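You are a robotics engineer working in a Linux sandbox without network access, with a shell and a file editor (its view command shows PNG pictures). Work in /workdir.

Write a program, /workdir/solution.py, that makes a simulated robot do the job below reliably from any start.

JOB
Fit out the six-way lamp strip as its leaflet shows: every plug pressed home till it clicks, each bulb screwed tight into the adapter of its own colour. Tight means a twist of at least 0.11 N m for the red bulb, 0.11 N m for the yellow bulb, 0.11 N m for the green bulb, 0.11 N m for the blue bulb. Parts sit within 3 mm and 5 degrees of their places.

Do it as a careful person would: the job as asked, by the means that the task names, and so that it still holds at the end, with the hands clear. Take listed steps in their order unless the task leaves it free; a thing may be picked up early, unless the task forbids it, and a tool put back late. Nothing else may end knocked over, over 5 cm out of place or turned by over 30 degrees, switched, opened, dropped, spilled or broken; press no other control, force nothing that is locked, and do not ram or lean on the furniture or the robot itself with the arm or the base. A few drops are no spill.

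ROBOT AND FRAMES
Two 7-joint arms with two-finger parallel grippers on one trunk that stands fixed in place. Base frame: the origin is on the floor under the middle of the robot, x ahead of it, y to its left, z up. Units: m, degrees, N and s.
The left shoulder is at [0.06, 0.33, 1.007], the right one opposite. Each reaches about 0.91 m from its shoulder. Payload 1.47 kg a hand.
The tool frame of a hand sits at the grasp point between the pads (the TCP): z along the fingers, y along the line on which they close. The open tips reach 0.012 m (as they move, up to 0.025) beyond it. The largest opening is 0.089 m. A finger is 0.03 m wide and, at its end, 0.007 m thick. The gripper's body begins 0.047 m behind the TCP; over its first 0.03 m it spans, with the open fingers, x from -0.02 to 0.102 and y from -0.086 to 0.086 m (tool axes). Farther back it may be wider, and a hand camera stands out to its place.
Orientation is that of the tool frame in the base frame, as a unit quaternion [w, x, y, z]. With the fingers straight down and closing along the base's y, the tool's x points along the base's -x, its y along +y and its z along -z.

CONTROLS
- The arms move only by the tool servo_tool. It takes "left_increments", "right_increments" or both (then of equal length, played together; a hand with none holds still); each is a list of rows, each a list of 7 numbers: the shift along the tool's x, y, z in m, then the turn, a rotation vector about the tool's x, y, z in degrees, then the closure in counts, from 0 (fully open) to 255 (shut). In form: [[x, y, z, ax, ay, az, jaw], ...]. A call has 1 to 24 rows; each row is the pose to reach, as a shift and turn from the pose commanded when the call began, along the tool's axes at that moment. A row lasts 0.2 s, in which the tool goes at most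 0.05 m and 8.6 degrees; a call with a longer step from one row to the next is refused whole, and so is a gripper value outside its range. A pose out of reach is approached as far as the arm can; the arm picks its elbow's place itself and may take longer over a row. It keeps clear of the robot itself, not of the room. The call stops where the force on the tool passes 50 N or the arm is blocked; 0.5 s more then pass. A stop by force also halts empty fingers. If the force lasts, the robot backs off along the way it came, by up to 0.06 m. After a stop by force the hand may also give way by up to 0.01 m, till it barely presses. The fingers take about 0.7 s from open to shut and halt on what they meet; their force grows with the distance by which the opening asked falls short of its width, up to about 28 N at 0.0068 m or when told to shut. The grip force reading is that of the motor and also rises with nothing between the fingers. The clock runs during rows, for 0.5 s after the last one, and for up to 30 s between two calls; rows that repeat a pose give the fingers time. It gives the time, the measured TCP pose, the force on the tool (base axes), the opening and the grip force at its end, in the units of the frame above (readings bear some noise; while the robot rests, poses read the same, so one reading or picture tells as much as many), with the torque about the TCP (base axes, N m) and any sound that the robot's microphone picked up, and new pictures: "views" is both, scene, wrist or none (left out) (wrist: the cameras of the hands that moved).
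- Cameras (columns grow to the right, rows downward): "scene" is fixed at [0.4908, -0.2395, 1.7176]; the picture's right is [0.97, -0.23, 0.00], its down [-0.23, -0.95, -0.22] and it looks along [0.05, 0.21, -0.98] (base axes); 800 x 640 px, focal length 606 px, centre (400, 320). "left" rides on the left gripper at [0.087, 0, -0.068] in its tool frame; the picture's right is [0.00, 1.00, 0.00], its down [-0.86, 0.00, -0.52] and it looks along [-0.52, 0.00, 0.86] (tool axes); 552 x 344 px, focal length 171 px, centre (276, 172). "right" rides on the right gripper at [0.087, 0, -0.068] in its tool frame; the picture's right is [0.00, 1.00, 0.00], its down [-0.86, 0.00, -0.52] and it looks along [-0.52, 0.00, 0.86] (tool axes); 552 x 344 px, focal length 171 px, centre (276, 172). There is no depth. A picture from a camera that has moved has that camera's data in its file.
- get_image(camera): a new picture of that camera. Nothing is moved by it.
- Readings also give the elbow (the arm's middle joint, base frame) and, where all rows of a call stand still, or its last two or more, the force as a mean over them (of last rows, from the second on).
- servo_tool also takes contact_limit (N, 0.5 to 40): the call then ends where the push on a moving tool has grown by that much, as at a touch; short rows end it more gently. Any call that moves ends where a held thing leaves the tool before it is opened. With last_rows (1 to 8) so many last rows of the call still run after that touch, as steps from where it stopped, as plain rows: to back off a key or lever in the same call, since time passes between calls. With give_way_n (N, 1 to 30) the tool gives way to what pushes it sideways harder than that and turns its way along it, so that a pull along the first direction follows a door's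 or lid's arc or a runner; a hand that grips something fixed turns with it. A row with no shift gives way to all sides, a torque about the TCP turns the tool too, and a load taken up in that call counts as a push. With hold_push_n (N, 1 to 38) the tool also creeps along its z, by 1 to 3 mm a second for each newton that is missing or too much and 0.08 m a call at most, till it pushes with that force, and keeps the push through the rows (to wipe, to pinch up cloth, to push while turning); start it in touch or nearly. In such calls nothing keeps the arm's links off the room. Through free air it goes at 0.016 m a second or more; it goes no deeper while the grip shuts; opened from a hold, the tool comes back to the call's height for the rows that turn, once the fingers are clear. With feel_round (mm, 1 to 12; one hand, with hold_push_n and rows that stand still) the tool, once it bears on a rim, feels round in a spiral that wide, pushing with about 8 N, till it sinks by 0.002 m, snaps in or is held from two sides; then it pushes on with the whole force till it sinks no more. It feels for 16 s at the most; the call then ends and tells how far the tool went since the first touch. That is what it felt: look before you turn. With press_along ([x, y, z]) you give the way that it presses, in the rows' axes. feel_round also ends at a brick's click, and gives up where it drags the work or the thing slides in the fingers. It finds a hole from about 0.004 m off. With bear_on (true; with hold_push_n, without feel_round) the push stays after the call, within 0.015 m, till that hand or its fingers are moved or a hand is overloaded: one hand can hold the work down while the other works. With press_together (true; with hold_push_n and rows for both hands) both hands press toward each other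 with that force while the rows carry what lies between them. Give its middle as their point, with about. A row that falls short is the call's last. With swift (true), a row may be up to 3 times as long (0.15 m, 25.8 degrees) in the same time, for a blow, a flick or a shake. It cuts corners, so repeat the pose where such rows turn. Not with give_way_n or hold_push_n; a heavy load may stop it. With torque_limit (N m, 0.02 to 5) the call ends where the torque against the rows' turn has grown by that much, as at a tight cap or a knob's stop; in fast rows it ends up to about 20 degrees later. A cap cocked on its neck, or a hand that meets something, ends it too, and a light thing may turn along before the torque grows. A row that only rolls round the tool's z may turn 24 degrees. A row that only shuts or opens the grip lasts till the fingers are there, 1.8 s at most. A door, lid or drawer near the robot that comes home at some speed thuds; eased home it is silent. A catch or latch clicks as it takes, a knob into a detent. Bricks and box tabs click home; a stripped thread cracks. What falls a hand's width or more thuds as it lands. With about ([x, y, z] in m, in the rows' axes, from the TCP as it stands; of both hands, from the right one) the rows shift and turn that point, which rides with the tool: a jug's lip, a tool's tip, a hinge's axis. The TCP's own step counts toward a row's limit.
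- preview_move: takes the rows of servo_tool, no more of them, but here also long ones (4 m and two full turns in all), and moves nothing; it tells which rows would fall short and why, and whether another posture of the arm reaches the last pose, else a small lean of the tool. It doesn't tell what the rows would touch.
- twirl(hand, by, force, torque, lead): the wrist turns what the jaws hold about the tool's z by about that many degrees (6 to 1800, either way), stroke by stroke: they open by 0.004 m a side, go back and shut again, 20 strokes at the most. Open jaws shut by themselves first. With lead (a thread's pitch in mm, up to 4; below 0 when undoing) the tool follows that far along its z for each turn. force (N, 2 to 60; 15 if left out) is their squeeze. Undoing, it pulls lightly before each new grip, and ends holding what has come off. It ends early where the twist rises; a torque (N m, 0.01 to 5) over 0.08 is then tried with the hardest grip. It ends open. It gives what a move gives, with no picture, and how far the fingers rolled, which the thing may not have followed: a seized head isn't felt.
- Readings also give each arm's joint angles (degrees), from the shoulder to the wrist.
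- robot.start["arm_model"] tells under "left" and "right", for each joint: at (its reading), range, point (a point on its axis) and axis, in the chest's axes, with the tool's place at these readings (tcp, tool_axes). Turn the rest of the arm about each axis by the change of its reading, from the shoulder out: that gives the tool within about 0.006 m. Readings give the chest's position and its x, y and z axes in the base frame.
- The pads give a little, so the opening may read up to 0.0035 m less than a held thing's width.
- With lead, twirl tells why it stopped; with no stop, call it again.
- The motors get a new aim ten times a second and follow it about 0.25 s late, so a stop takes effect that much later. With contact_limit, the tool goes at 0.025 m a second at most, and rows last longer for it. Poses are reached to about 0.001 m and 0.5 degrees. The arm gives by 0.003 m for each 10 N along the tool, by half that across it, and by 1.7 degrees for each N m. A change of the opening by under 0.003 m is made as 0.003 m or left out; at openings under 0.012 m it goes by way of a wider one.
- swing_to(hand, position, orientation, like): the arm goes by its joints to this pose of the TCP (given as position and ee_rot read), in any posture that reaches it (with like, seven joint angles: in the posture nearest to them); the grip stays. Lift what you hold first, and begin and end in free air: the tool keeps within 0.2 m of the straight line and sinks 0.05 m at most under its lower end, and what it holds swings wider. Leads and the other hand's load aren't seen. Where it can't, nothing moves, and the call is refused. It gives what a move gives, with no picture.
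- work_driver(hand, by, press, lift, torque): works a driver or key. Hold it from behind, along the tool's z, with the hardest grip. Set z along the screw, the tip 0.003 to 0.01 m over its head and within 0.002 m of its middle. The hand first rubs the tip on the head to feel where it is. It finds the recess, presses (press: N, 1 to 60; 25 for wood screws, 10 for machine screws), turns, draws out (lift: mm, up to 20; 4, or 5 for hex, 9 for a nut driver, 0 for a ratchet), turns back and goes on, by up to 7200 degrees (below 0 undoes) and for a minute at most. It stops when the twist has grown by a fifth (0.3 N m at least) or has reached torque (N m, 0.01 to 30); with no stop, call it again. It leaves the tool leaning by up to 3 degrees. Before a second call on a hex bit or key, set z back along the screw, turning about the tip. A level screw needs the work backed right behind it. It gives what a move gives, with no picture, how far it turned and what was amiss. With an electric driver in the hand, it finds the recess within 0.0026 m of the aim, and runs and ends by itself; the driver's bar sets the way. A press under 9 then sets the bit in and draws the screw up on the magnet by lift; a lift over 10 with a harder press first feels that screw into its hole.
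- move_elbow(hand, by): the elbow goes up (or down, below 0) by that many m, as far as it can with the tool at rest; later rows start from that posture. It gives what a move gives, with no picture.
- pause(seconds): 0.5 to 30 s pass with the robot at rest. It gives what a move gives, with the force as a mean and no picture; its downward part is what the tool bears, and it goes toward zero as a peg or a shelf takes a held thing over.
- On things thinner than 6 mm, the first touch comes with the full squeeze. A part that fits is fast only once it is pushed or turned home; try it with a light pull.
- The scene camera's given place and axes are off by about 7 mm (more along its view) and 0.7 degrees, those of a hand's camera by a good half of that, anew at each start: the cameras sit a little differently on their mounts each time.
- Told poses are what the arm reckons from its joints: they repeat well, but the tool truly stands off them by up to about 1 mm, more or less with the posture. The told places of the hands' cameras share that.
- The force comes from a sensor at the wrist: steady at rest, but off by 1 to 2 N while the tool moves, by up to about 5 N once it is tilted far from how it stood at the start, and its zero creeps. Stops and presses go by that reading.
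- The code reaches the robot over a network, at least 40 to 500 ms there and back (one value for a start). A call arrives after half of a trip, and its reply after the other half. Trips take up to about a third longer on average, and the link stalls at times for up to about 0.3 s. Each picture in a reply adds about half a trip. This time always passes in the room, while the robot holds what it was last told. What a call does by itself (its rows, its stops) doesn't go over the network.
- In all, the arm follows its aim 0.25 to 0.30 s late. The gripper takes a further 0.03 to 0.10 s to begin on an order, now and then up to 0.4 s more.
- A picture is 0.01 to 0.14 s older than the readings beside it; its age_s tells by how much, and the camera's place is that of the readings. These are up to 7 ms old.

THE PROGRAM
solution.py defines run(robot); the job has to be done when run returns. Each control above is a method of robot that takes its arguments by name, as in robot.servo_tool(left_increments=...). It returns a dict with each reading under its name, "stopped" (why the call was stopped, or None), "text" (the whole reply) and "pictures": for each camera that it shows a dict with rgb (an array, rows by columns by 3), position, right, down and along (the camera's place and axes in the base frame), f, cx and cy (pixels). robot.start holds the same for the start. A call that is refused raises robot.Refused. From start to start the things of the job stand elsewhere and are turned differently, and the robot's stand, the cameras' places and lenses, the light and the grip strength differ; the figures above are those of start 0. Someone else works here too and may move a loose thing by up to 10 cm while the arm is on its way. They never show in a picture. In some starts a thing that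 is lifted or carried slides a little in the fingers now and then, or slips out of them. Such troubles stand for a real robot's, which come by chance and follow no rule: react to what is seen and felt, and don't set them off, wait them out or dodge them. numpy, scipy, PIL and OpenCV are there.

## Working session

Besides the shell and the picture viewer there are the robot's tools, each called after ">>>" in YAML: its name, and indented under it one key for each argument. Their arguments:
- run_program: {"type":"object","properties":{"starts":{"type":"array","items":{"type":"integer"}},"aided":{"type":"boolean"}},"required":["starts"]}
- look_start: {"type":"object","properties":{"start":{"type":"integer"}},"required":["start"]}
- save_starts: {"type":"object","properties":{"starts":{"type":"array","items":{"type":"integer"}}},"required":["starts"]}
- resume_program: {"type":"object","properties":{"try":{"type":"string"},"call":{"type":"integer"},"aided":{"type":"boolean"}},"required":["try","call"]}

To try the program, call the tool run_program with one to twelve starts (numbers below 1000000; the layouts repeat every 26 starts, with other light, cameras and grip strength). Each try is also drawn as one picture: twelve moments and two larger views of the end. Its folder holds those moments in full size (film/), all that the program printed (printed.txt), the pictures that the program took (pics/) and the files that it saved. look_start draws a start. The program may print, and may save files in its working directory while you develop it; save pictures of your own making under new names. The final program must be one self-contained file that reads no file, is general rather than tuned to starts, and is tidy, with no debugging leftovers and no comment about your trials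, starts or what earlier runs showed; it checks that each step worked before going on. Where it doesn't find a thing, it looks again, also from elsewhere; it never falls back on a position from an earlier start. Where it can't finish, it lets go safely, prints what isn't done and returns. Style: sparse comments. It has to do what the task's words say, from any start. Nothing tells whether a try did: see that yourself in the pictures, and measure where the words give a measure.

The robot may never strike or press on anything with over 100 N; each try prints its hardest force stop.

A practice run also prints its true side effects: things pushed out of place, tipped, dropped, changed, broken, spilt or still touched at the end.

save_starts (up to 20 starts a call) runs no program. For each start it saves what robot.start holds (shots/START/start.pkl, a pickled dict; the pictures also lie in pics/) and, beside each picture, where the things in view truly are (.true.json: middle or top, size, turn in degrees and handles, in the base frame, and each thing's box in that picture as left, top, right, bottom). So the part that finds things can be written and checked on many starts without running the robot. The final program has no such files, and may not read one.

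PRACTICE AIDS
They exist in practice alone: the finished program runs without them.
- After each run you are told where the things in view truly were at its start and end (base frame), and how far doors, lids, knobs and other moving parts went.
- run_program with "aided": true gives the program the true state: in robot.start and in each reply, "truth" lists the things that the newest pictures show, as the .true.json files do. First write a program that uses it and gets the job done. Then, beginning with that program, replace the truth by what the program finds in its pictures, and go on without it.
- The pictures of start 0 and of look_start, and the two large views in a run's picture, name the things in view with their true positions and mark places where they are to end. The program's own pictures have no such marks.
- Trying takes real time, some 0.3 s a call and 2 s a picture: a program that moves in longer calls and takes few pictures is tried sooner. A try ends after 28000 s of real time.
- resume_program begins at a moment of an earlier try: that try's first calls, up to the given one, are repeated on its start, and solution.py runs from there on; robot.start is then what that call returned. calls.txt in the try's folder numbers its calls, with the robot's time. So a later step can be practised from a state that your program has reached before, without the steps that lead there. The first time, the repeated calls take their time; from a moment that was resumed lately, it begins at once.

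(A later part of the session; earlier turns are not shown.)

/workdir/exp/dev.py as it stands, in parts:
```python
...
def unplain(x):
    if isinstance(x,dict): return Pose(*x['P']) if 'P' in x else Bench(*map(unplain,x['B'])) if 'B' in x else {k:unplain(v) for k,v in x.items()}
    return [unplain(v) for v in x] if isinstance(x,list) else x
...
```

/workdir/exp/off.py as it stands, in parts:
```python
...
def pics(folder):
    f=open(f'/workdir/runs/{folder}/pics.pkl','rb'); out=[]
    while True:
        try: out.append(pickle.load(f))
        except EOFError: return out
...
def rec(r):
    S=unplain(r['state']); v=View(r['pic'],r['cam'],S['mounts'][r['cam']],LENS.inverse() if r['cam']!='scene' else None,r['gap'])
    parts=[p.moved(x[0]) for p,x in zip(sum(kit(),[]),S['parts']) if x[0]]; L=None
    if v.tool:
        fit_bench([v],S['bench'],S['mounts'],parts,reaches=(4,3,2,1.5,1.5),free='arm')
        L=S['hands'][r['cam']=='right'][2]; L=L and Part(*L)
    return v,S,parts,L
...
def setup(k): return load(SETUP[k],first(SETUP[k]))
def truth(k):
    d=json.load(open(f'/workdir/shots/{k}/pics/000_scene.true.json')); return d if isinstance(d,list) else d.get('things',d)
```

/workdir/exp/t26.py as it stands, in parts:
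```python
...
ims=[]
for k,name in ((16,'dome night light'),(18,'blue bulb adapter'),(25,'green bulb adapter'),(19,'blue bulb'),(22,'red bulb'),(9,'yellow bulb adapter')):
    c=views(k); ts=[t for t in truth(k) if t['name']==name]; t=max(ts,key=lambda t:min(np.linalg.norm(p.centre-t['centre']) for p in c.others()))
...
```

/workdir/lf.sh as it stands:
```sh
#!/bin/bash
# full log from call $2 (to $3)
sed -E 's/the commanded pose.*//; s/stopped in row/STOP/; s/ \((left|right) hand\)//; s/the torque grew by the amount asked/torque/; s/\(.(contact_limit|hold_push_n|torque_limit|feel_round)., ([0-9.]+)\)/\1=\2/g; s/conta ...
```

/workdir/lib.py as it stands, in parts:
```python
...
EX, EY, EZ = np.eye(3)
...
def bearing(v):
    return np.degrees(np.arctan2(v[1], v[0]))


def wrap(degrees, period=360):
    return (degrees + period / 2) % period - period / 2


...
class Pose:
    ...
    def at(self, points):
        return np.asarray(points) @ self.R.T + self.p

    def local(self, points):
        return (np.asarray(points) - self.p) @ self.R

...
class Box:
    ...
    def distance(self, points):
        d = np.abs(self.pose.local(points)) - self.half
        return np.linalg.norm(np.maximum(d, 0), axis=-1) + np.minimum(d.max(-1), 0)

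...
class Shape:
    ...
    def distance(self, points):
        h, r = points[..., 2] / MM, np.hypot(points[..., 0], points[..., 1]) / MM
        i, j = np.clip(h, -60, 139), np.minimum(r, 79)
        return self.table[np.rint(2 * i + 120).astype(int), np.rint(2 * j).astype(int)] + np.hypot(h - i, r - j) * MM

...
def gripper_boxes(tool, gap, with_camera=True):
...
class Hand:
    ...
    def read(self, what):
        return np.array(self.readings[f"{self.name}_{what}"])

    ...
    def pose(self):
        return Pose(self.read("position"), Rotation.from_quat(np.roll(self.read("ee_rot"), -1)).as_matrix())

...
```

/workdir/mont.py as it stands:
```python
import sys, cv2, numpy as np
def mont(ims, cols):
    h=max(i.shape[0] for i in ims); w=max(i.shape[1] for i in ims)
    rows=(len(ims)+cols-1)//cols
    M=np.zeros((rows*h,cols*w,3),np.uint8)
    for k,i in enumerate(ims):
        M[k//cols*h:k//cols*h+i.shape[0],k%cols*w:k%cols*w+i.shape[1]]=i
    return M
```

View /workdir/runs/030_start44/film.png

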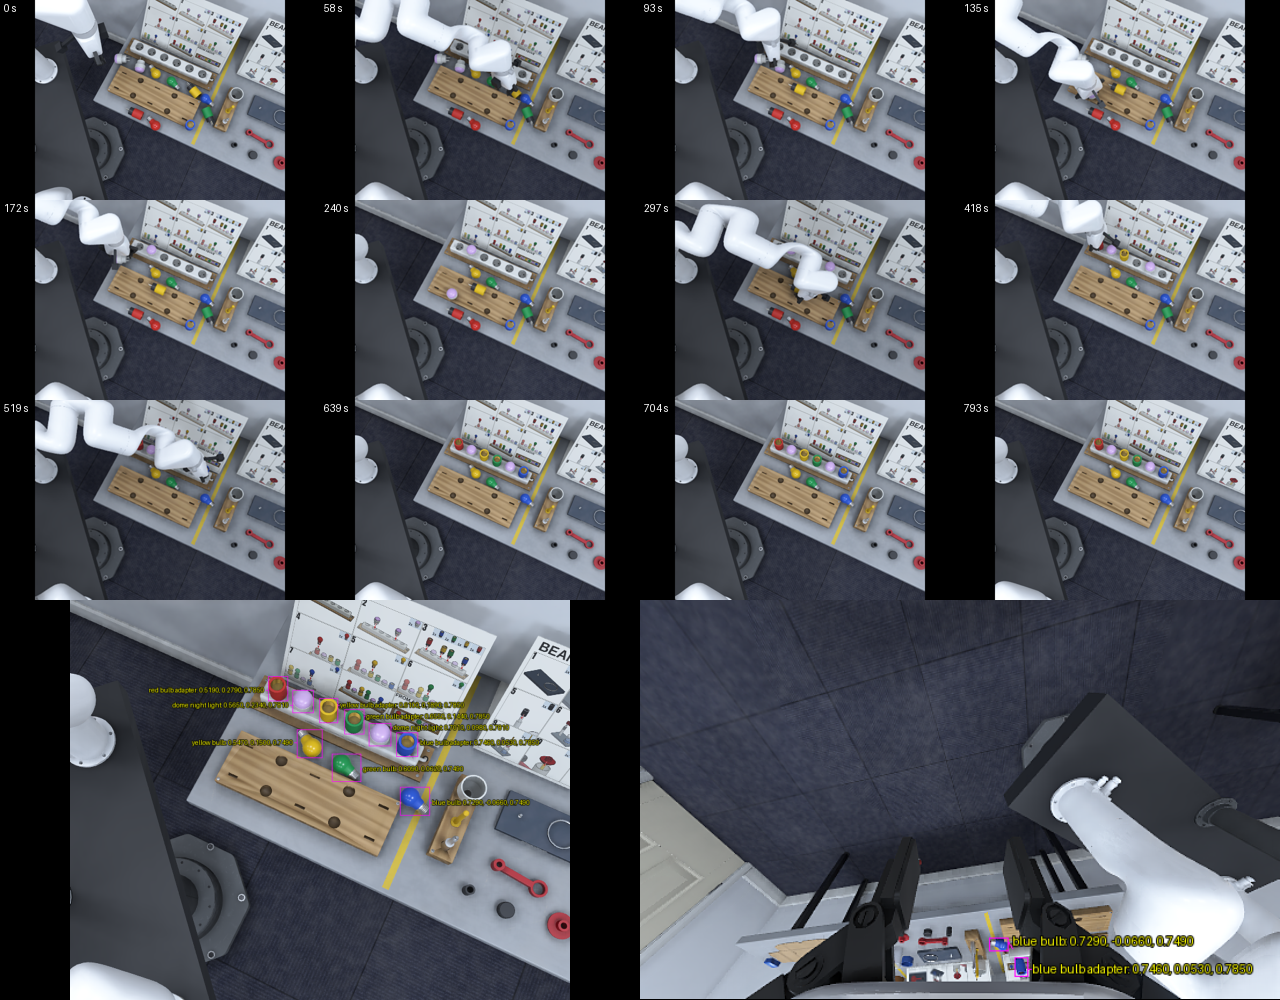

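```bash
cd /workdir && export PYTHONPATH=$PYTHONPATH:exp OMP_NUM_THREADS=1; ./lf.sh 030_start44 163 182; cat exp/pv.py exp/off.py; python3 exp/pv.py 030_start44:166,168,171,175
```

```text
163 344.4 l servo 3 [609.8 191.1 866.2] g 48.0 F [0.2,-0.1,0.0] T [0.01,0.03,0.0] 
163 344 == checkpoint
163 344 plan stand_up 0 red adapter left cost 1.43 slant 82 roll -10 open 53 7.0s
164 356.1 l swing 0 [390.5 -34.3 855.6] g 48.0 F [0.3,-0.2,0.3] T [0.03,0.05,-0.02] [ 27 9 19 128 5 36 132]
165 357.0 l swing 0 [390.9 -34.4 825.5] g 48.0 F [0.2,0.0,0.2] T [0.0,0.03,-0.01] [ 28 13 19 129 4 32 133]
166 357 look 48 drift [-0.8 0.5 -0.9]
167 363.2 l swing 0 [426.5 -0.3 824.8] g 48.0 F [0.0,0.0,0.1] T [-0.01,0.0,0.0] [ 33 13 11 128 -17 34 -123]
168 363 look 66 drift [-0.6 0. -0.4]
168 363 found red adapter [395.4 -1.8 752. ] tilt 89 ERR [-1.6 3.2 2. ] tilt 90 yaw 135.0 pins 45/0
168 363 0.8s
168 363 review red adapter [395.4 -1.8 752.1] tilt 89 ERR [-1.6 3.2 2.1] tilt 90 yaw 135.0 pins 45/0
168 363 inspect red adapter [395.4 -1.8 752.1] tilt 89 ERR [-1.6 3.2 2.1] tilt 90 yaw 135.0 pins 71/88
168 363 NOTE pick red adapter left cost 1.73 sl82 d10 op53 ->19
169 366.3 l servo 1 [426.5 -0.3 824.9] g 52.8 F [0.1,0.1,0.2] T [-0.02,0.03,0.0] 
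170 369.8 l swing 0 [408. -29.9 814.3] g 52.8 F [0.4,0.0,0.2] T [0.0,0.06,0.01] [ 56 23 -7 112 -8 53 11]
171 370 look 48 drift [-0.3 -0.1 -0. ]
171 370 review red adapter [396.6 -3.1 751.6] tilt 90 ERR [-0.4 1.9 1.6] tilt 90 yaw 135.0 pins 59/88
172 373.2 l servo 12 cl=6 [410.7 -20. 764.9] g 52.8 F [0.2,0.0,0.3] T [-0.01,0.03,0.02] 
173 374.8 l servo 1 [410.9 -20.3 765. ] g 40.4 F [0.2,-0.1,0.1] T [-0.01,0.0,0.01] 
174 376.0 l servo 3 [411. -19.9 804.9] g 40.4 F [0.3,-0.1,-0.3] T [0.0,0.04,0.01] 
175 376 look 40 drift [-0.4 -0. -0. ]
175 376 load [ 1.4 -0.2 13.7] [56.7 -0.1 -8.5] red adapter [396.7 -3.2 791.7] tilt 89 ERR [-0.3 1.8 0.7] tilt 90 yaw 27.0 pins 74/88
176 379.2 l swing 0 [412.3 33.4 835.4] g 40.4 F [0.4,-0.2,-0.2] T [-0.04,0.03,0.07] [ 78 40 -24 97 -24 86 96] heard: thud,thud,thud
177 380.9 l swing 0 [413.1 59.2 835.6] g 40.4 F [0.2,-0.3,-0.3] T [-0.05,0.0,0.05] [ 88 57 -33 91 -30 97 138]
178 381.7 l swing 0 [412.3 59.4 827.3] g 40.4 F [0.2,-0.1,-0.2] T [-0.06,0.01,0.04] [ 88 58 -32 91 -30 97 139]
179 382 look 46 drift [0.3 0.4 0.6]
179 382 load [ 1.2 -0.2 13.9] [56.7 -0.1 -8.4] red adapter [415.9 73. 805.7] tilt 0 ERR [-0.1 2. -0.3] tilt 1 yaw -119.0 pins -120/0
180 386.0 l servo 18 cl=3 [412.4 58.7 798.3] g 40.4 F [0.2,0.1,0.9] T [-0.03,0.01,0.05] STOP 17: force; 
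180 386 lower -> 1.2
181 387.0 l servo 1 [412.4 58.7 798.2] g 48.4 F [0.2,-0.1,0.4] T [-0.08,0.01,0.05] 
182 388.3 l servo 3 [412. 58.9 846.1] g 48.4 F [0.2,-0.2,0.4] T [-0.07,0.01,0.05] 
182 388 == checkpoint
182 388 plan plug_in 30 red adapter left cost 0.78 slant 0 roll 0 open 53 1.2s
182 388 NOTE pick red adapter left cost 0.78 sl0 d11 op53 ->31
# usage: pv.py folder:n[,n..] ...  -> tmp/a.png with believed outlines
from off import *
ims=[]
for a in sys.argv[1:]:
    f,ns=a.split(':'); ns=[int(x) for x in ns.split(',')]
    st=pickle.load(open('/workdir/shots/0/start.pkl','rb')); lens=Hand(Fake(st),'left',st).lens
    for r in pics(f):
        if r['n'] in ns:
            S=unplain(r['state']); v=View(r['pic'],r['cam'],S['mounts'][r['cam']],lens.inverse() if r['cam']!='scene' else None,r['gap'])
            parts=[p.moved(x[0]) for p,x in zip(sum(kit(),[]),S['parts']) if x[0]]
            if v.tool:
                fit_bench([v],S['bench'],S['mounts'],parts,reaches=(4,3,2,1.5,1.5),free='arm')
                L=S['hands'][r['cam']=='right'][2]
                if L: parts.append(Part(L[0],L[1],v.drift@v.tool@L[2]))
            im=np.array(r['pic']['rgb']).copy(); k=1.4 if v.tool else 1; im=cv2.resize(im,None,fx=k,fy=k,interpolation=cv2.INTER_CUBIC)
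            for p in parts:
                pts=p.pose.at(p.shape.outline(p.pose.local(v.pose.p))[0])
                if p.shape.pins: pts=np.vstack([pts,p.pose.at([[s*PIN_SPREAD,0,-h] for s in(-1,1) for h in(.004,.011,.018)])])
                for q in (v.project(pts)+.5)*k-.5:
                    if np.abs(q).max()<3000: cv2.circle(im,tuple(np.rint(q).astype(int).tolist()),0,(255,0,255),-1)
            cv2.putText(im,f'{f} {r["n"]}',(5,15),0,.5,(255,255,0)); ims.append(im)
Image.fromarray(mont(ims,min(2,len(ims)))).save('/workdir/tmp/a.png')
import sys,json,pickle,time,os; sys.path.insert(0,'/workdir')
exec(open('/workdir/lib.py').read()); exec(open('/workdir/exp/dev.py').read())
from PIL import Image
from mont import mont
class Fake:
    Refused=KeyError
    def __init__(s,st): s.start=st
def load(folder,n):
    k=int(folder.split('start')[1]); st=pickle.load(open(f'/workdir/shots/{k if k<32 else k%26}/start.pkl','rb'))
    steps=kit(); c=Cell(Fake(st),sum(steps,[])); restore(c,'/workdir/runs/'+folder,n); return c,steps
def show(pl): return f'{pl.hand.name[0]} c{pl.cost:.1f} sl{slant(pl)} ro{np.degrees(np.arcsin(pl.tool.R[2,1])):.0f} op{pl.opening*1e3:.0f}' if pl else 'NONE'
def pics(folder):
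    f=open(f'/workdir/runs/{folder}/pics.pkl','rb'); out=[]
    while True:
        try: out.append(pickle.load(f))
        except EOFError: return out
_st=pickle.load(open('/workdir/shots/0/start.pkl','rb')); LENS=Hand(Fake(_st),'left',_st).lens
def rec(r):
    S=unplain(r['state']); v=View(r['pic'],r['cam'],S['mounts'][r['cam']],LENS.inverse() if r['cam']!='scene' else None,r['gap'])
    parts=[p.moved(x[0]) for p,x in zip(sum(kit(),[]),S['parts']) if x[0]]; L=None
    if v.tool:
        fit_bench([v],S['bench'],S['mounts'],parts,reaches=(4,3,2,1.5,1.5),free='arm')
        L=S['hands'][r['cam']=='right'][2]; L=L and Part(*L)
    return v,S,parts,L
import glob,re
SETUP={k:(f'028_start{k}' if os.path.exists(f'/workdir/runs/028_start{k}') else f'027_start{k}' if 7<=k<=18 else f'024_start{k}') for k in range(26)}
def first(folder): return min(int(re.findall(r'cp(\d+)',f)[0]) for f in glob.glob(f'/workdir/runs/{folder}/cp*.pkl'))
def setup(k): return load(SETUP[k],first(SETUP[k]))
def truth(k):
    d=json.load(open(f'/workdir/shots/{k}/pics/000_scene.true.json')); return d if isinstance(d,list) else d.get('things',d)
```

View /workdir/tmp/a.png

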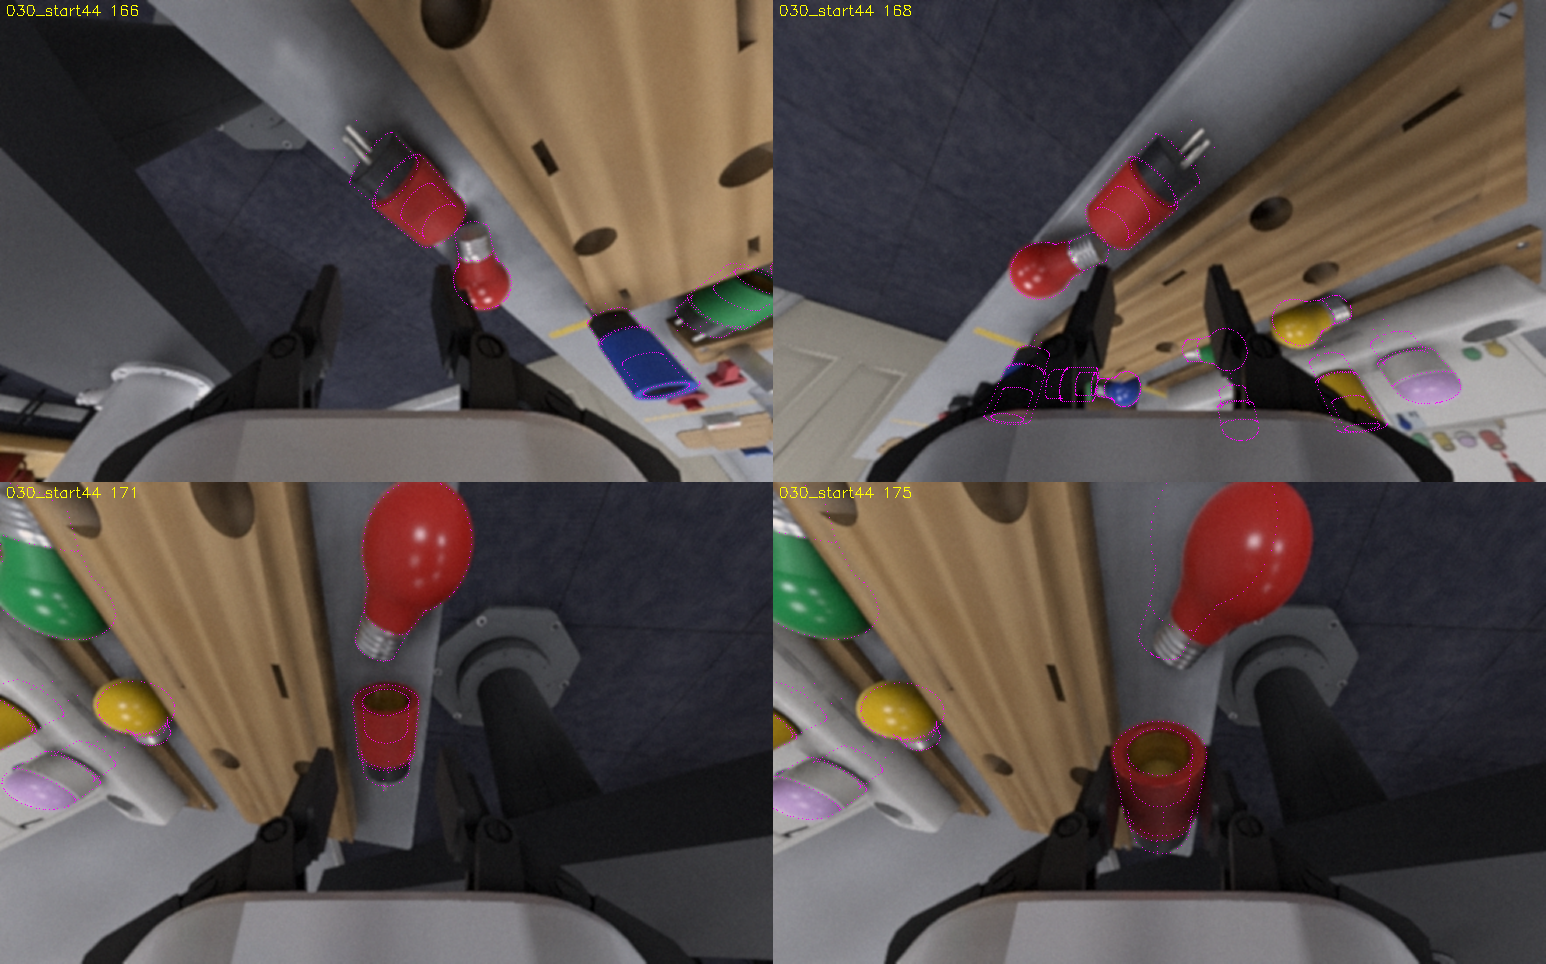

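```bash
cd /workdir && export PYTHONPATH=$PYTHONPATH:exp OMP_NUM_THREADS=1; cat > exp/mv.py <<'E'
# usage: mv.py folder.. : things that moved while not being handled
from off import *
for f in sys.argv[1:]:
    f=f.replace('runs/',''); R=pics(f); last={}; log=open(f'/workdir/runs/{f}/log.txt').read().split('\n')
    picks=[(int(l.split()[0]),l) for l in log if 'NOTE pick' in l or 'plan screw_in' in l]
    for r in R:
        for t in r['truth'] or []:
            n=t['name']
            if not('bulb' in n): continue
            cur=(np.array(t['centre']),t['yaw'],t['tilt'],r['n'])
            if n in last and (np.abs(last[n][0]-cur[0]).max()>.0015 or abs(wrap(last[n][1]-cur[1]))>4):
                pk=[l for k,l in picks if k<r['n']]; pk=pk[-1] if pk else ''
                pk2=[l for k,l in picks if k<=last[n][3]]; pk2=pk2[-1] if pk2 else ''
                nm=n.replace('bulb adapter','adapter')
                if nm+' ' not in pk and nm+' ' not in pk2 and last[n][2]>20: print(f,n,last[n][3],'->',r['n'],last[n][0]*1e3,(cur[0]-last[n][0])*1e3,'yaw',last[n][1],cur[1],'|',pk[:70])
            last[n]=cur
E
python3 exp/mv.py runs/030_* runs/029_* runs/024_* 2>&1 | cut -c1-220; python3 - <<'E'
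from off import *
R={r['n']:r for r in pics('030_start44')}
v,S,parts,L=rec(R[171]); b=[p for p in parts if p.name=='red bulb'][0]; a=[p for p in parts if p.name=='red adapter'][0]
tool=(v.drift@v.tool)@Pose(.05*EZ)
pts=b.pose.at(b.shape.points.reshape(-1,3))
print('bulb in tool',tool.local(b.centre)*1e3,tool.local(b.pose.p)*1e3)
print([round(x.distance(pts).min()*1e3) for x in gripper_boxes(tool,.053)],'adapter',a.distance(pts).min()*1e3)
print(S['bench'].rack.local(b.centre)*1e3)
print([t for t in R[171]['truth'] if t['name']=='red bulb'])
E
```

```text
030_start31 red bulb 110 -> 114 [537.  30. 749.] [-8. -9.  0.] yaw -44.0 -110.0 | 105 221 NOTE pick red adapter right cost 0.74 sl0 d11 op53 ->31
030_start31 red bulb 114 -> 116 [529.  21. 749.] [-4. -6.  0.] yaw -110.0 -115.0 | 105 221 NOTE pick red adapter right cost 0.74 sl0 d11 op53 ->31
030_start44 green bulb 18 -> 22 [612.  63. 749.] [-3. -1.  0.] yaw -65.0 -106.0 | 15 51 NOTE pick yellow adapter left cost 5.86 sl102 d-0 op46 ->14
030_start44 red bulb 171 -> 175 [462. -79. 749.] [-12.  -4.   0.] yaw 110.0 178.0 | 168 363 NOTE pick red adapter left cost 1.73 sl82 d10 op53 ->19
030_start44 red bulb 175 -> 179 [450. -83. 749.] [ 803. -254. -730.] yaw 178.0 -53.0 | 168 363 NOTE pick red adapter left cost 1.73 sl82 d10 op53 ->19
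030_start48 blue bulb 215 -> 219 [ 550. -234.  749.] [-15.   9.   0.] yaw 64.0 134.0 | 212 465 NOTE pick yellow adapter left cost 2.45 END op89 ->14
030_start48 blue bulb 219 -> 222 [ 535. -225.  749.] [-3.  2.  0.] yaw 134.0 135.0 | 212 465 NOTE pick yellow adapter left cost 2.45 END op89 ->14
029_start18 green bulb 18 -> 22 [612.  63. 749.] [-3. -1.  0.] yaw -65.0 -106.0 | 15 54 NOTE pick yellow adapter left cost 6.27 sl114 d-3 op46 ->14
029_start22 blue bulb 53 -> 57 [ 550. -234.  749.] [-14.   8.   0.] yaw 64.0 134.0 | 50 109 NOTE pick yellow adapter left cost 2.92 END op89 ->14
029_start22 blue bulb 57 -> 60 [ 536. -226.  749.] [-4.  3.  0.] yaw 134.0 135.0 | 50 109 NOTE pick yellow adapter left cost 2.92 END op89 ->14
024_start5 red bulb 107 -> 111 [537.  30. 749.] [-7. -8.  0.] yaw -44.0 -108.0 | 102 191 NOTE pick red adapter right cost 0.75 slant 0 depth 31
024_start5 red bulb 111 -> 113 [530.  22. 749.] [-5. -7.  0.] yaw -108.0 -115.0 | 102 191 NOTE pick red adapter right cost 0.75 slant 0 depth 31
bulb in tool [93.9 12.  -2.4] [48.6 -8.2 17.8]
[54, 83, 118, 140, 70, 23, 36, 45, 46, 52, 70, 39, 49, 50, 55, 75] adapter 24.909837414162308
[  66.9 -120.7   -1.1]
[{'name': 'red bulb', 'centre': [0.462, -0.079, 0.749], 'size': [0.045, 0.045, 0.076], 'yaw': 110.0, 'tilt': 78, 'foot_top_z': [0.719, 0.779]}]
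```

```bash
cd /workdir && export PYTHONPATH=$PYTHONPATH:exp OMP_NUM_THREADS=1; W=200 ./lf.sh 030_start31 105 116; W=200 ./lf.sh 024_start5 107 113;  W=200 ./lf.sh 030_start48 215 222; python3 exp/pv.py 030_start31:110,114 030_start48:215,219
```

```text
105 220.8 r servo 3 [502.2 -59.4 849.6] g 48.4 F [-2.0,-0.2,-0.8] T [0.12,-0.18,-0.22] 
105 221 == checkpoint
105 221 plan plug_in 30 red adapter right cost 0.74 slant 0 roll 0 open 53 1.5s
105 221 NOTE pick red adapter right cost 0.74 sl0 d11 op53 ->31
106 223.4 r servo 1 [502.6 -59.3 849.5] g 53.6 F [-2.0,-0.3,-0.7] T [0.11,-0.17,-0.22] 
107 225.1 r swing 0 [504.6 -55.9 879.9] g 53.6 F [-1.3,-0.5,-0.4] T [0.07,-0.18,-0.05] [ 5 11 14 145 -42 -23 3]
108 227.5 r swing 0 [509.3 -48.8 880.4] g 53.6 F [0.0,-0.3,0.1] T [0.05,-0.01,0.0] [ 26 17 6 111 -2 52 4]
109 228.4 r swing 0 [509.3 -48.8 859.1] g 53.6 F [0.1,-0.3,0.3] T [0.04,-0.01,0.0] [ 26 18 6 112 -2 50 4]
110 228 look 98 drift [-0.1 -1.4 0.1]
110 228 review red adapter [508.3 -48.6 775.3] tilt 0 ERR [ 0.3 -0.6 -1.7] tilt 0 yaw -119.0 pins -120/0
111 231.8 r servo 12 cl=6 [508.9 -47.4 809.3] g 53.6 F [0.0,-0.4,0.2] T [0.07,-0.01,-0.01] 
112 233.5 r servo 1 [509. -47.3 809.5] g 40.4 F [0.0,-0.4,0.4] T [0.07,0.0,-0.01] 
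113 234.8 r servo 3 [508.9 -46.9 848.8] g 40.4 F [-0.1,-0.2,-0.4] T [0.04,-0.03,-0.01] 
114 235 look 90 drift [ 0. -1.3 0.1]
114 235 load [-0.3 0. 13.8] [ -0.2 0. -57.3] red adapter [508.1 -47.2 814.9] tilt 0 ERR [ 0.1 -0.2 -1.1] tilt 0 yaw -119.0 pins -120/0
115 237.3 r swing 0 [556.8 102.6 859.6] g 40.4 F [0.0,-0.6,-0.2] T [0.1,-0.02,-0.01] [38 44 4 72 -3 65 73]
116 237 look 90 drift [-0.2 -1.2 0.6]
116 237 load [-0.3 0. 13.8] [ -0.2 0. -57.3] red adapter [556.3 102.9 826.1] tilt 0 ERR [ 0.3 -0.1 -0.9] tilt 0 yaw -179.0 pins 180/-0
107 198 look 108 drift [ 0.4 -0.1 0.1]
107 198 review red adapter [508.6 -50.3 775.2] tilt 0 ERR [-0.4 -0.3 -1.8] tilt 0 yaw -120.0 pins -120/0
108 201.6 r servo 12 cl=6 [508.7 -49.8 809.2] g 53.7 F [-0.1,0.3,-0.1] T [-0.05,-0.02,0.0] 
109 203.3 r servo 1 [508.7 -49.8 809.3] g 40.5 F [0.0,0.1,-0.1] T [-0.04,0.0,0.0] 
110 204.5 r servo 3 [508.3 -50.1 848.5] g 40.5 F [-0.1,0.0,-1.0] T [-0.01,-0.03,0.0] 
111 204 look 104 drift [-0.1 -0.2 -0.2]
111 204 load [ 0.8 0. 11.9] [ 1.3 -0. -57.3] red adapter [508.7 -50.1 816.2] tilt 2 ERR [ 0.7 -0.1 0.2] tilt 0 yaw -120.0 pins -120/1
112 206.9 r swing 0 [554.7 103.3 858.2] g 40.5 F [0.0,0.4,-0.3] T [-0.07,-0.02,-0.01] [41 43 0 73 -2 63 72]
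113 207 look 102 drift [-0. 0. -0.1]
113 207 load [ 0.9 0.1 12.1] [ 1.5 -0.1 -57.3] red adapter [556. 102.5 825.6] tilt 0 ERR [ 0. -0.5 -0.4] tilt 1 yaw -179.0 pins -180/0
215 471 look 27 drift [-0.7 -0.1 -0.1]
215 471 review yellow adapter [ 633.3 -178. 750.8] tilt 89 ERR [1.3 2. 0.8] tilt 90 yaw 143.0 pins -36/23
216 475.4 l servo 12 cl=6 [ 638.7 -181. 756. ] g 88.4 F [-0.5,0.0,-0.6] T [-0.02,-0.09,0.03] 
217 477.2 l servo 1 [ 638.7 -181.2 756.4] g 80.4 F [-0.4,-0.3,-0.5] T [0.01,-0.07,0.03] 
218 478.6 l servo 3 [ 638.3 -181.2 795.9] g 80.4 F [-0.3,-0.6,-1.3] T [0.05,-0.07,0.03] 
219 479 look 12 drift [0. 0. 0.]
219 479 load [-7.2 20.5 3.3] [ 0.1 57.3 0.1] yellow adapter [ 635. -177.4 791.4] tilt 89 ERR [1. 0.6 0.4] tilt 90 yaw 144.0 pins -36/23
220 480.7 l swing 0 [607.7 -79.1 827.3] g 80.4 F [-0.8,0.1,-0.8] T [-0.03,-0.11,0.01] [40 46 -4 75 4 52 16]
221 482.8 l swing 0 [573.5 19.2 802.1] g 80.4 F [-0.5,0.1,-0.4] T [-0.01,-0.07,0.01] [37 38 -8 91 8 55 26]
222 483 look 54 drift [-0.6 -0.2 -0.1]
222 483 load [-7.2 20.5 3.3] [ 0.1 57.3 0.1] yellow adapter [566. 20.3 799.1] tilt 90 ERR [0. 0.3 0.1] tilt 91 yaw 179.0 pins 0/0
```

View /workdir/tmp/a.png

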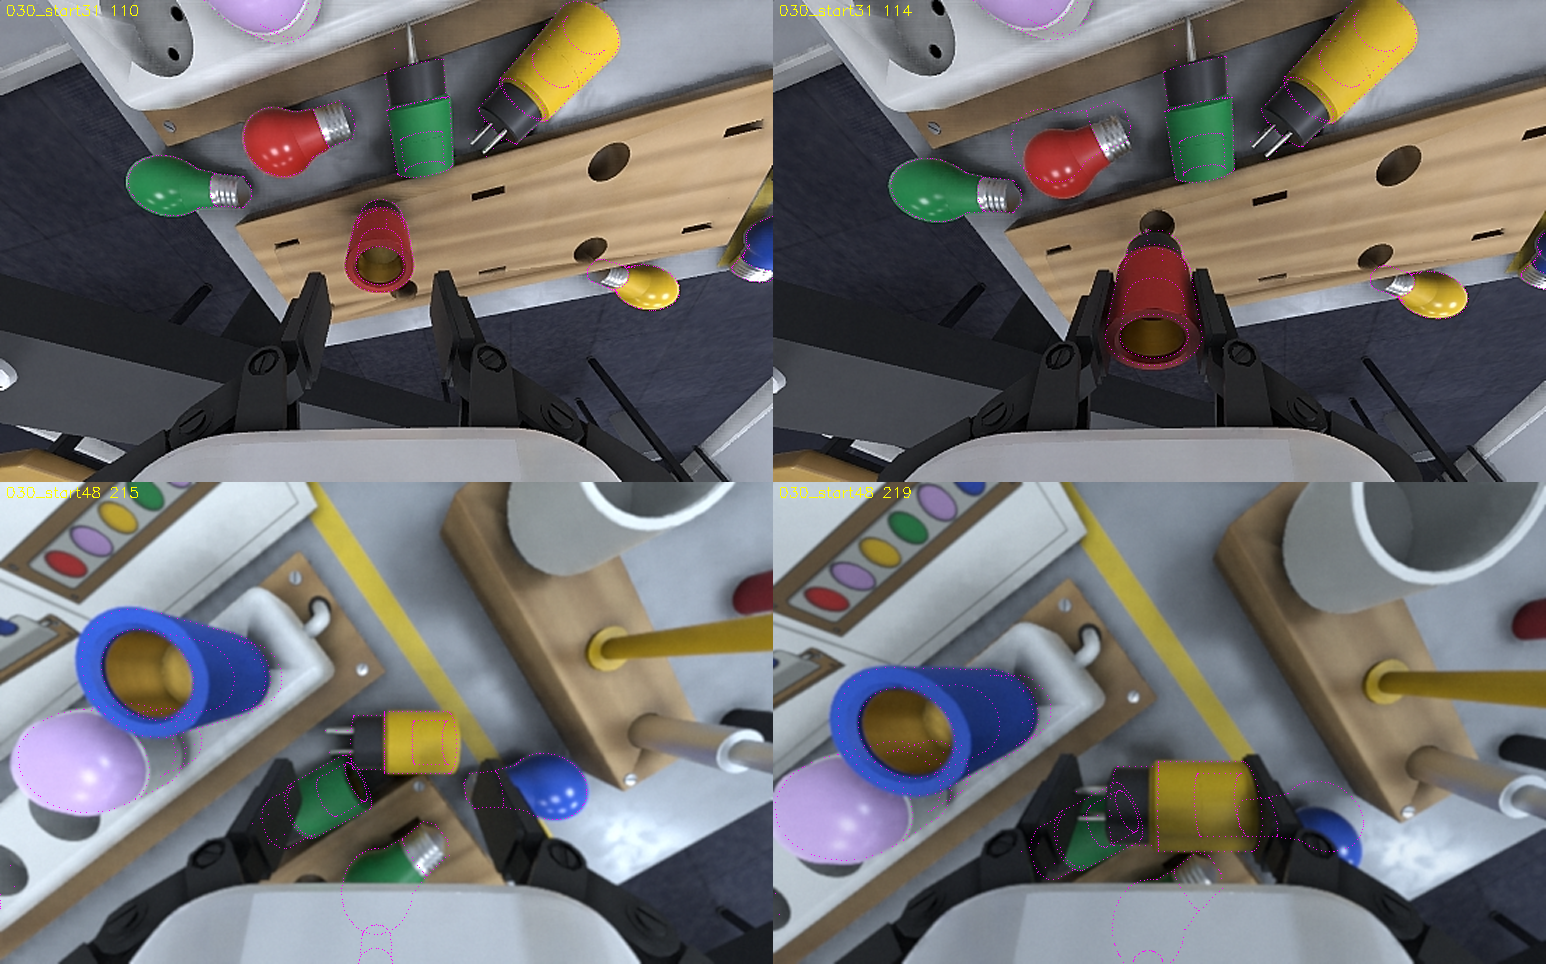

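```bash
cd /workdir && export PYTHONPATH=$PYTHONPATH:exp OMP_NUM_THREADS=1; cat > exp/mv2.py <<'E'
from off import *
for f in sys.argv[1:]:
    f=f.replace('runs/',''); R=pics(f); log=open(f'/workdir/runs/{f}/log.txt').read().split('\n')
    calls={}
    for l in log:
        m=re.match(r'\s+(\d+) ([\d.]+) ([lr]) (\w+) .*?\[([-\d. ]+)\] g ([\d.]+)',l)
        if m: calls[int(m[1])]=(float(m[2]),np.array(m[5].split(),float),float(m[6]))
    for col in('red','yellow','green','blue'):
        n=col+' bulb'; seq=[(r['n'],t) for r in R for t in r['truth'] or [] if t['name']==n]
        if not seq or seq[0][1]['tilt']<50: continue
        t0=seq[0][1]; c=np.array(t0['centre'])*1e3
        k=next((i for i,(_,t) in enumerate(seq) if np.abs(np.array(t['centre'])*1e3-c).max()>1.5 or abs(wrap(t['yaw']-t0['yaw']))>4),None)
        end=seq[k-1][0] if k else seq[-1][0]
        d0=min((np.linalg.norm(v[1]-c),j) for j,v in calls.items() if j<=end-3)
        s=f'{f} {col:6} still till {end}, nearest before {d0[0]:.0f}@{d0[1]}'
        if k:
            t=seq[k][1]; d1=min(np.linalg.norm(v[1]-c) for j,v in calls.items() if end<j<=seq[k][0])
            s+=f' | then {d1:.0f}: moved {np.array(t["centre"])*1e3-c} dyaw {wrap(t["yaw"]-t0["yaw"]):.0f}'
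        S=unplain(R[-1]['state']); print(s,'| rack',np.rint(S['bench'].rack.local(c/1e3)[:2]*1e3),'yaw',round(wrap(t0['yaw']-bearing(S['bench'].rack.R[:,0]))))
E
python3 exp/mv2.py runs/030_* runs/024_* runs/029_* 2>&1 | cut -c1-220
```

```text
030_start27 red    still till 347, nearest before 74@127 | then 32: moved [-1.  0. 39.] dyaw 0 | rack [ 57. -93.] yaw -141
030_start27 yellow still till 411, nearest before 65@408 | then 5: moved [ 1. -1. 40.] dyaw -2 | rack [ 10. 106.] yaw 141
030_start27 green  still till 485, nearest before 104@348 | then 26: moved [ 0.  0. 39.] dyaw 0 | rack [ -21. -124.] yaw -62
030_start27 blue   still till 559, nearest before 80@551 | then 26: moved [ 1.  0. 40.] dyaw 3 | rack [247.  40.] yaw 38
030_start31 red    still till 110, nearest before 95@45 | then 102: moved [-8. -9.  0.] dyaw -66 | rack [-121.  115.] yaw 1
030_start31 yellow still till 359, nearest before 68@356 | then 26: moved [ 0.  0. 40.] dyaw -2 | rack [135. -97.] yaw -168
030_start31 green  still till 428, nearest before 71@276 | then 23: moved [ 1. -1. 40.] dyaw -1 | rack [-217.  103.] yaw -26
030_start31 blue   still till 557, nearest before 72@137 | then 25: moved [ 0.  0. 40.] dyaw -2 | rack [258. -92.] yaw -89
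030_start44 red    still till 171, nearest before 114@165 | then 79: moved [-12.  -4.   0.] dyaw 68 | rack [  53. -115.] yaw 155
030_start44 yellow still till 420, nearest before 72@35 | rack [-49. 107.] yaw -131
030_start44 green  still till 18, nearest before 90@14 | then 108: moved [-3. -1.  0.] dyaw -41 | rack [59. 91.] yaw -20
030_start44 blue   still till 420, nearest before 51@211 | rack [233.  83.] yaw -103
030_start48 yellow still till 388, nearest before 82@384 | then 28: moved [ 0.  0. 40.] dyaw -5 | rack [-230.  -15.] yaw 112
030_start48 green  still till 36, nearest before 79@32 | then 32: moved [ 0.  0. 40.] dyaw 0 | rack [50. 95.] yaw -70
030_start48 blue   still till 215, nearest before 108@139 | then 103: moved [-15.   9.   0.] dyaw 70 | rack [255.  14.] yaw 154
024_start1 red    still till 622, nearest before 84@18 | rack [ 57. -94.] yaw -141
024_start1 yellow still till 622, nearest before 100@42 | rack [  9. 105.] yaw 141
024_start1 green  still till 622, nearest before 109@415 | rack [ -21. -125.] yaw -62
024_start1 blue   still till 622, nearest before 122@36 | rack [246.  39.] yaw 38
024_start2 red    still till 151, nearest before 204@36 | rack [252. -67.] yaw -94
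024_start2 yellow still till 151, nearest before 91@23 | rack [-55.  95.] yaw -4
024_start2 blue   still till 151, nearest before 85@28 | rack [ 67. 109.] yaw 103
024_start3 red    still till 395, nearest before 72@389 | then 30: moved [ 0. -1. 40.] dyaw 0 | rack [261. -41.] yaw -143
024_start3 yellow still till 454, nearest before 80@447 | then 26: moved [ 0. -1. 40.] dyaw 1 | rack [-69. 113.] yaw -69
024_start3 blue   still till 595, nearest before 79@591 | then 24: moved [-1.  0. 41.] dyaw 6 | rack [ 169. -102.] yaw -51
024_start5 red    still till 107, nearest before 92@44 | then 104: moved [-7. -8.  0.] dyaw -64 | rack [-122.  116.] yaw 1
024_start5 yellow still till 401, nearest before 91@28 | rack [134. -96.] yaw -168
024_start5 green  still till 401, nearest before 116@119 | rack [-218.  104.] yaw -26
024_start5 blue   still till 401, nearest before 71@131 | rack [257. -92.] yaw -89
029_start18 red    still till 91, nearest before 105@86 | rack [  53. -114.] yaw 155
029_start18 yellow still till 91, nearest before 107@54 | rack [-49. 108.] yaw -131
029_start18 green  still till 18, nearest before 91@14 | then 107: moved [-3. -1.  0.] dyaw -41 | rack [59. 92.] yaw -20
029_start18 blue   still till 77, nearest before 78@20 | then 5: moved [ 0.  0. 40.] dyaw 0 | rack [233.  84.] yaw -103
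029_start22 yellow still till 99, nearest before 96@62 | rack [-231.  -14.] yaw 112
029_start22 green  still till 35, nearest before 79@19 | then 30: moved [-1.  0. 40.] dyaw 1 | rack [49. 97.] yaw -70
029_start22 blue   still till 53, nearest before 117@47 | then 98: moved [-14.   8.   0.] dyaw 70 | rack [254.  16.] yaw 154
029_start24 red    still till 88, nearest before 84@57 | rack [240.  54.] yaw -97
029_start24 yellow still till 88, nearest before 82@70 | rack [-137.  115.] yaw 119
029_start24 blue   still till 17, nearest before 82@13 | then 33: moved [ 0.  1. 40.] dyaw -2 | rack [ 2. 96.] yaw -58
029_start4 red    still till 75, nearest before 65@52 | rack [-95. 114.] yaw 84
029_start4 yellow still till 60, nearest before 70@49 | then 5: moved [ 1.  0. 40.] dyaw 1 | rack [-17.  91.] yaw -168
029_start4 green  still till 75, nearest before 151@49 | rack [ -30. -112.] yaw -139
029_start4 blue   still till 19, nearest before 81@15 | then 31: moved [ 0.  0. 40.] dyaw -1 | rack [124.  87.] yaw -85
```

```bash
cd /workdir && export PYTHONPATH=$PYTHONPATH:exp OMP_NUM_THREADS=1; cat > exp/t30.py <<'E'
from off import *
for k in range(26):
    c,steps=setup(k); T=truth(k); s=f'{k:2} '
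    for p in c.parts:
        if p.kind=='bulb' and p.pose and not p.upright:
            t=[t for t in T if t['name']==p.name]
            if not t: continue
            t=t[0]; r=c.bench.rack.local(p.centre)*1e3; d=wrap(t['yaw']-bearing(p.pose.z))
            flag='*' if abs(wrap(d,180))<35 else ' '
            s+=f'| {p.colour[0]} {r[0]:4.0f} {r[1]:4.0f} ax{wrap(bearing(p.pose.z)-bearing(c.bench.rack.R[:,0])):4.0f} d{d:4.0f}{flag}'
    print(s)
E
python3 exp/t30.py
```

```text
 0 | r  109 -100 ax 165 d 135 | y  -94  122 ax  86 d 177*| g  -85  -91 ax 167 d-136 | b   89   93 ax -35 d-135 
 1 | r   73  -95 ax  -6 d-135 | y   25  108 ax   6 d 135 | g  -35 -131 ax-154 d  92 | b  234   31 ax-142 d 180*
 2 | r  252  -53 ax  86 d 180*| y  -71   95 ax 177 d 179*| b   54  101 ax-150 d-107 
 3 | r  277  -45 ax  -7 d-136 | y  -84  112 ax-175 d 106 | b  154 -102 ax 174 d 135 
 4 | r  -96   98 ax -94 d 178*| y   -1   94 ax  12 d 180*| g  -18 -102 ax  40 d-179*| b  109   90 ax 169 d 106 
 5 | r -138  116 ax-178 d 179*| y  147 -104 ax -33 d-135 | g -232  110 ax 155 d 179*| b  257  -77 ax  91 d 180*
 6 | r  184 -102 ax 145 d 136 | y -124   96 ax-165 d  88 | g -219  -91 ax -77 d-135 | b   73  111 ax 173 d-179*
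 7 | r  250  -81 ax  -0 d-179*| y   -8  -97 ax 159 d 179*| g -238  -74 ax -45 d-131 | b  232   97 ax-131 d  92 
 8 | r   70 -103 ax 144 d 135 | g  -11  115 ax 128 d 135 | b  -35  -94 ax 174 d 178*
 9 | r  -24  -94 ax-177 d 180*| y -231   12 ax -83 d-179*| g -129  -82 ax  52 d-149*| b  256   37 ax -36 d -94 
10 | r  267   28 ax  -5 d 179*| y -203 -115 ax-125 d 136 | g  -90  -90 ax 179 d-146*| b  121  120 ax 106 d 176*
11 | r  112   92 ax-166 d  92 | y -113  118 ax  44 d  97 | g  138  -99 ax 152 d 136 | b  247 -108 ax  -5 d -93 
12 | r  204  114 ax -37 d-176*| g  -77 -123 ax -87 d-107 | b    0  101 ax-151 d-180*
13 | r  103  114 ax -29 d -89 | y  -19   92 ax   7 d-180*| g  222 -114 ax 101 d-146*| b  220   92 ax 108 d-135 
14 | r   -5 -112 ax -43 d-135 | y    3  117 ax 151 d-144 | g -174   96 ax 169 d 102 | b  242  -47 ax  60 d-180*
15 | r   38 -121 ax -73 d-136 | y  -57  -96 ax -20 d 136 | g -145 -104 ax -28 d-135 | b  256   44 ax  41 d-180*
16 | r    7 -117 ax -56 d-135 | y   70  118 ax 127 d-100 | g  137   92 ax 177 d  93 
17 | r  110 -122 ax -77 d-136 | y -109   99 ax -64 d 179*| g -114  -98 ax  -9 d-135 
18 | r   67 -121 ax -26 d-179*| y  -36  100 ax -33 d -98 | g   44   98 ax 160 d-180*| b  218   88 ax 165 d  92 
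19 | r  246   70 ax 103 d 180*| y   47  -98 ax 121 d-179*| b  -86   40 ax -26 d  52 
20 | r   98  114 ax-180 d 180*| y  -50  118 ax  39 d  98 | g -130  -94 ax 176 d 179*| b  233  -13 ax -78 d 179*
21 | y  -85 -107 ax-180 d 180*| g -176 -101 ax -30 d-135 | b  265   84 ax  23 d-179*
22 | r   86  -40 ax 128 d-128 | y -236  -30 ax-113 d-135 | g   34   92 ax-167 d  97 | b  269    8 ax -26 d-180*
23 | r  -47 -114 ax  81 d 148*| y  -81  112 ax -37 d-179*| g -109 -101 ax  -5 d-134 | b  272  -24 ax   2 d-136 
24 | r  253   64 ax  38 d-135 | y -129  102 ax -62 d-179*| b  -13   92 ax-167 d 109 
25 | r  -28  109 ax-177 d 135 | y -167   90 ax 168 d 101 | g   25  -97 ax 142 d 180*| b  253   -8 ax 154 d 135 
```

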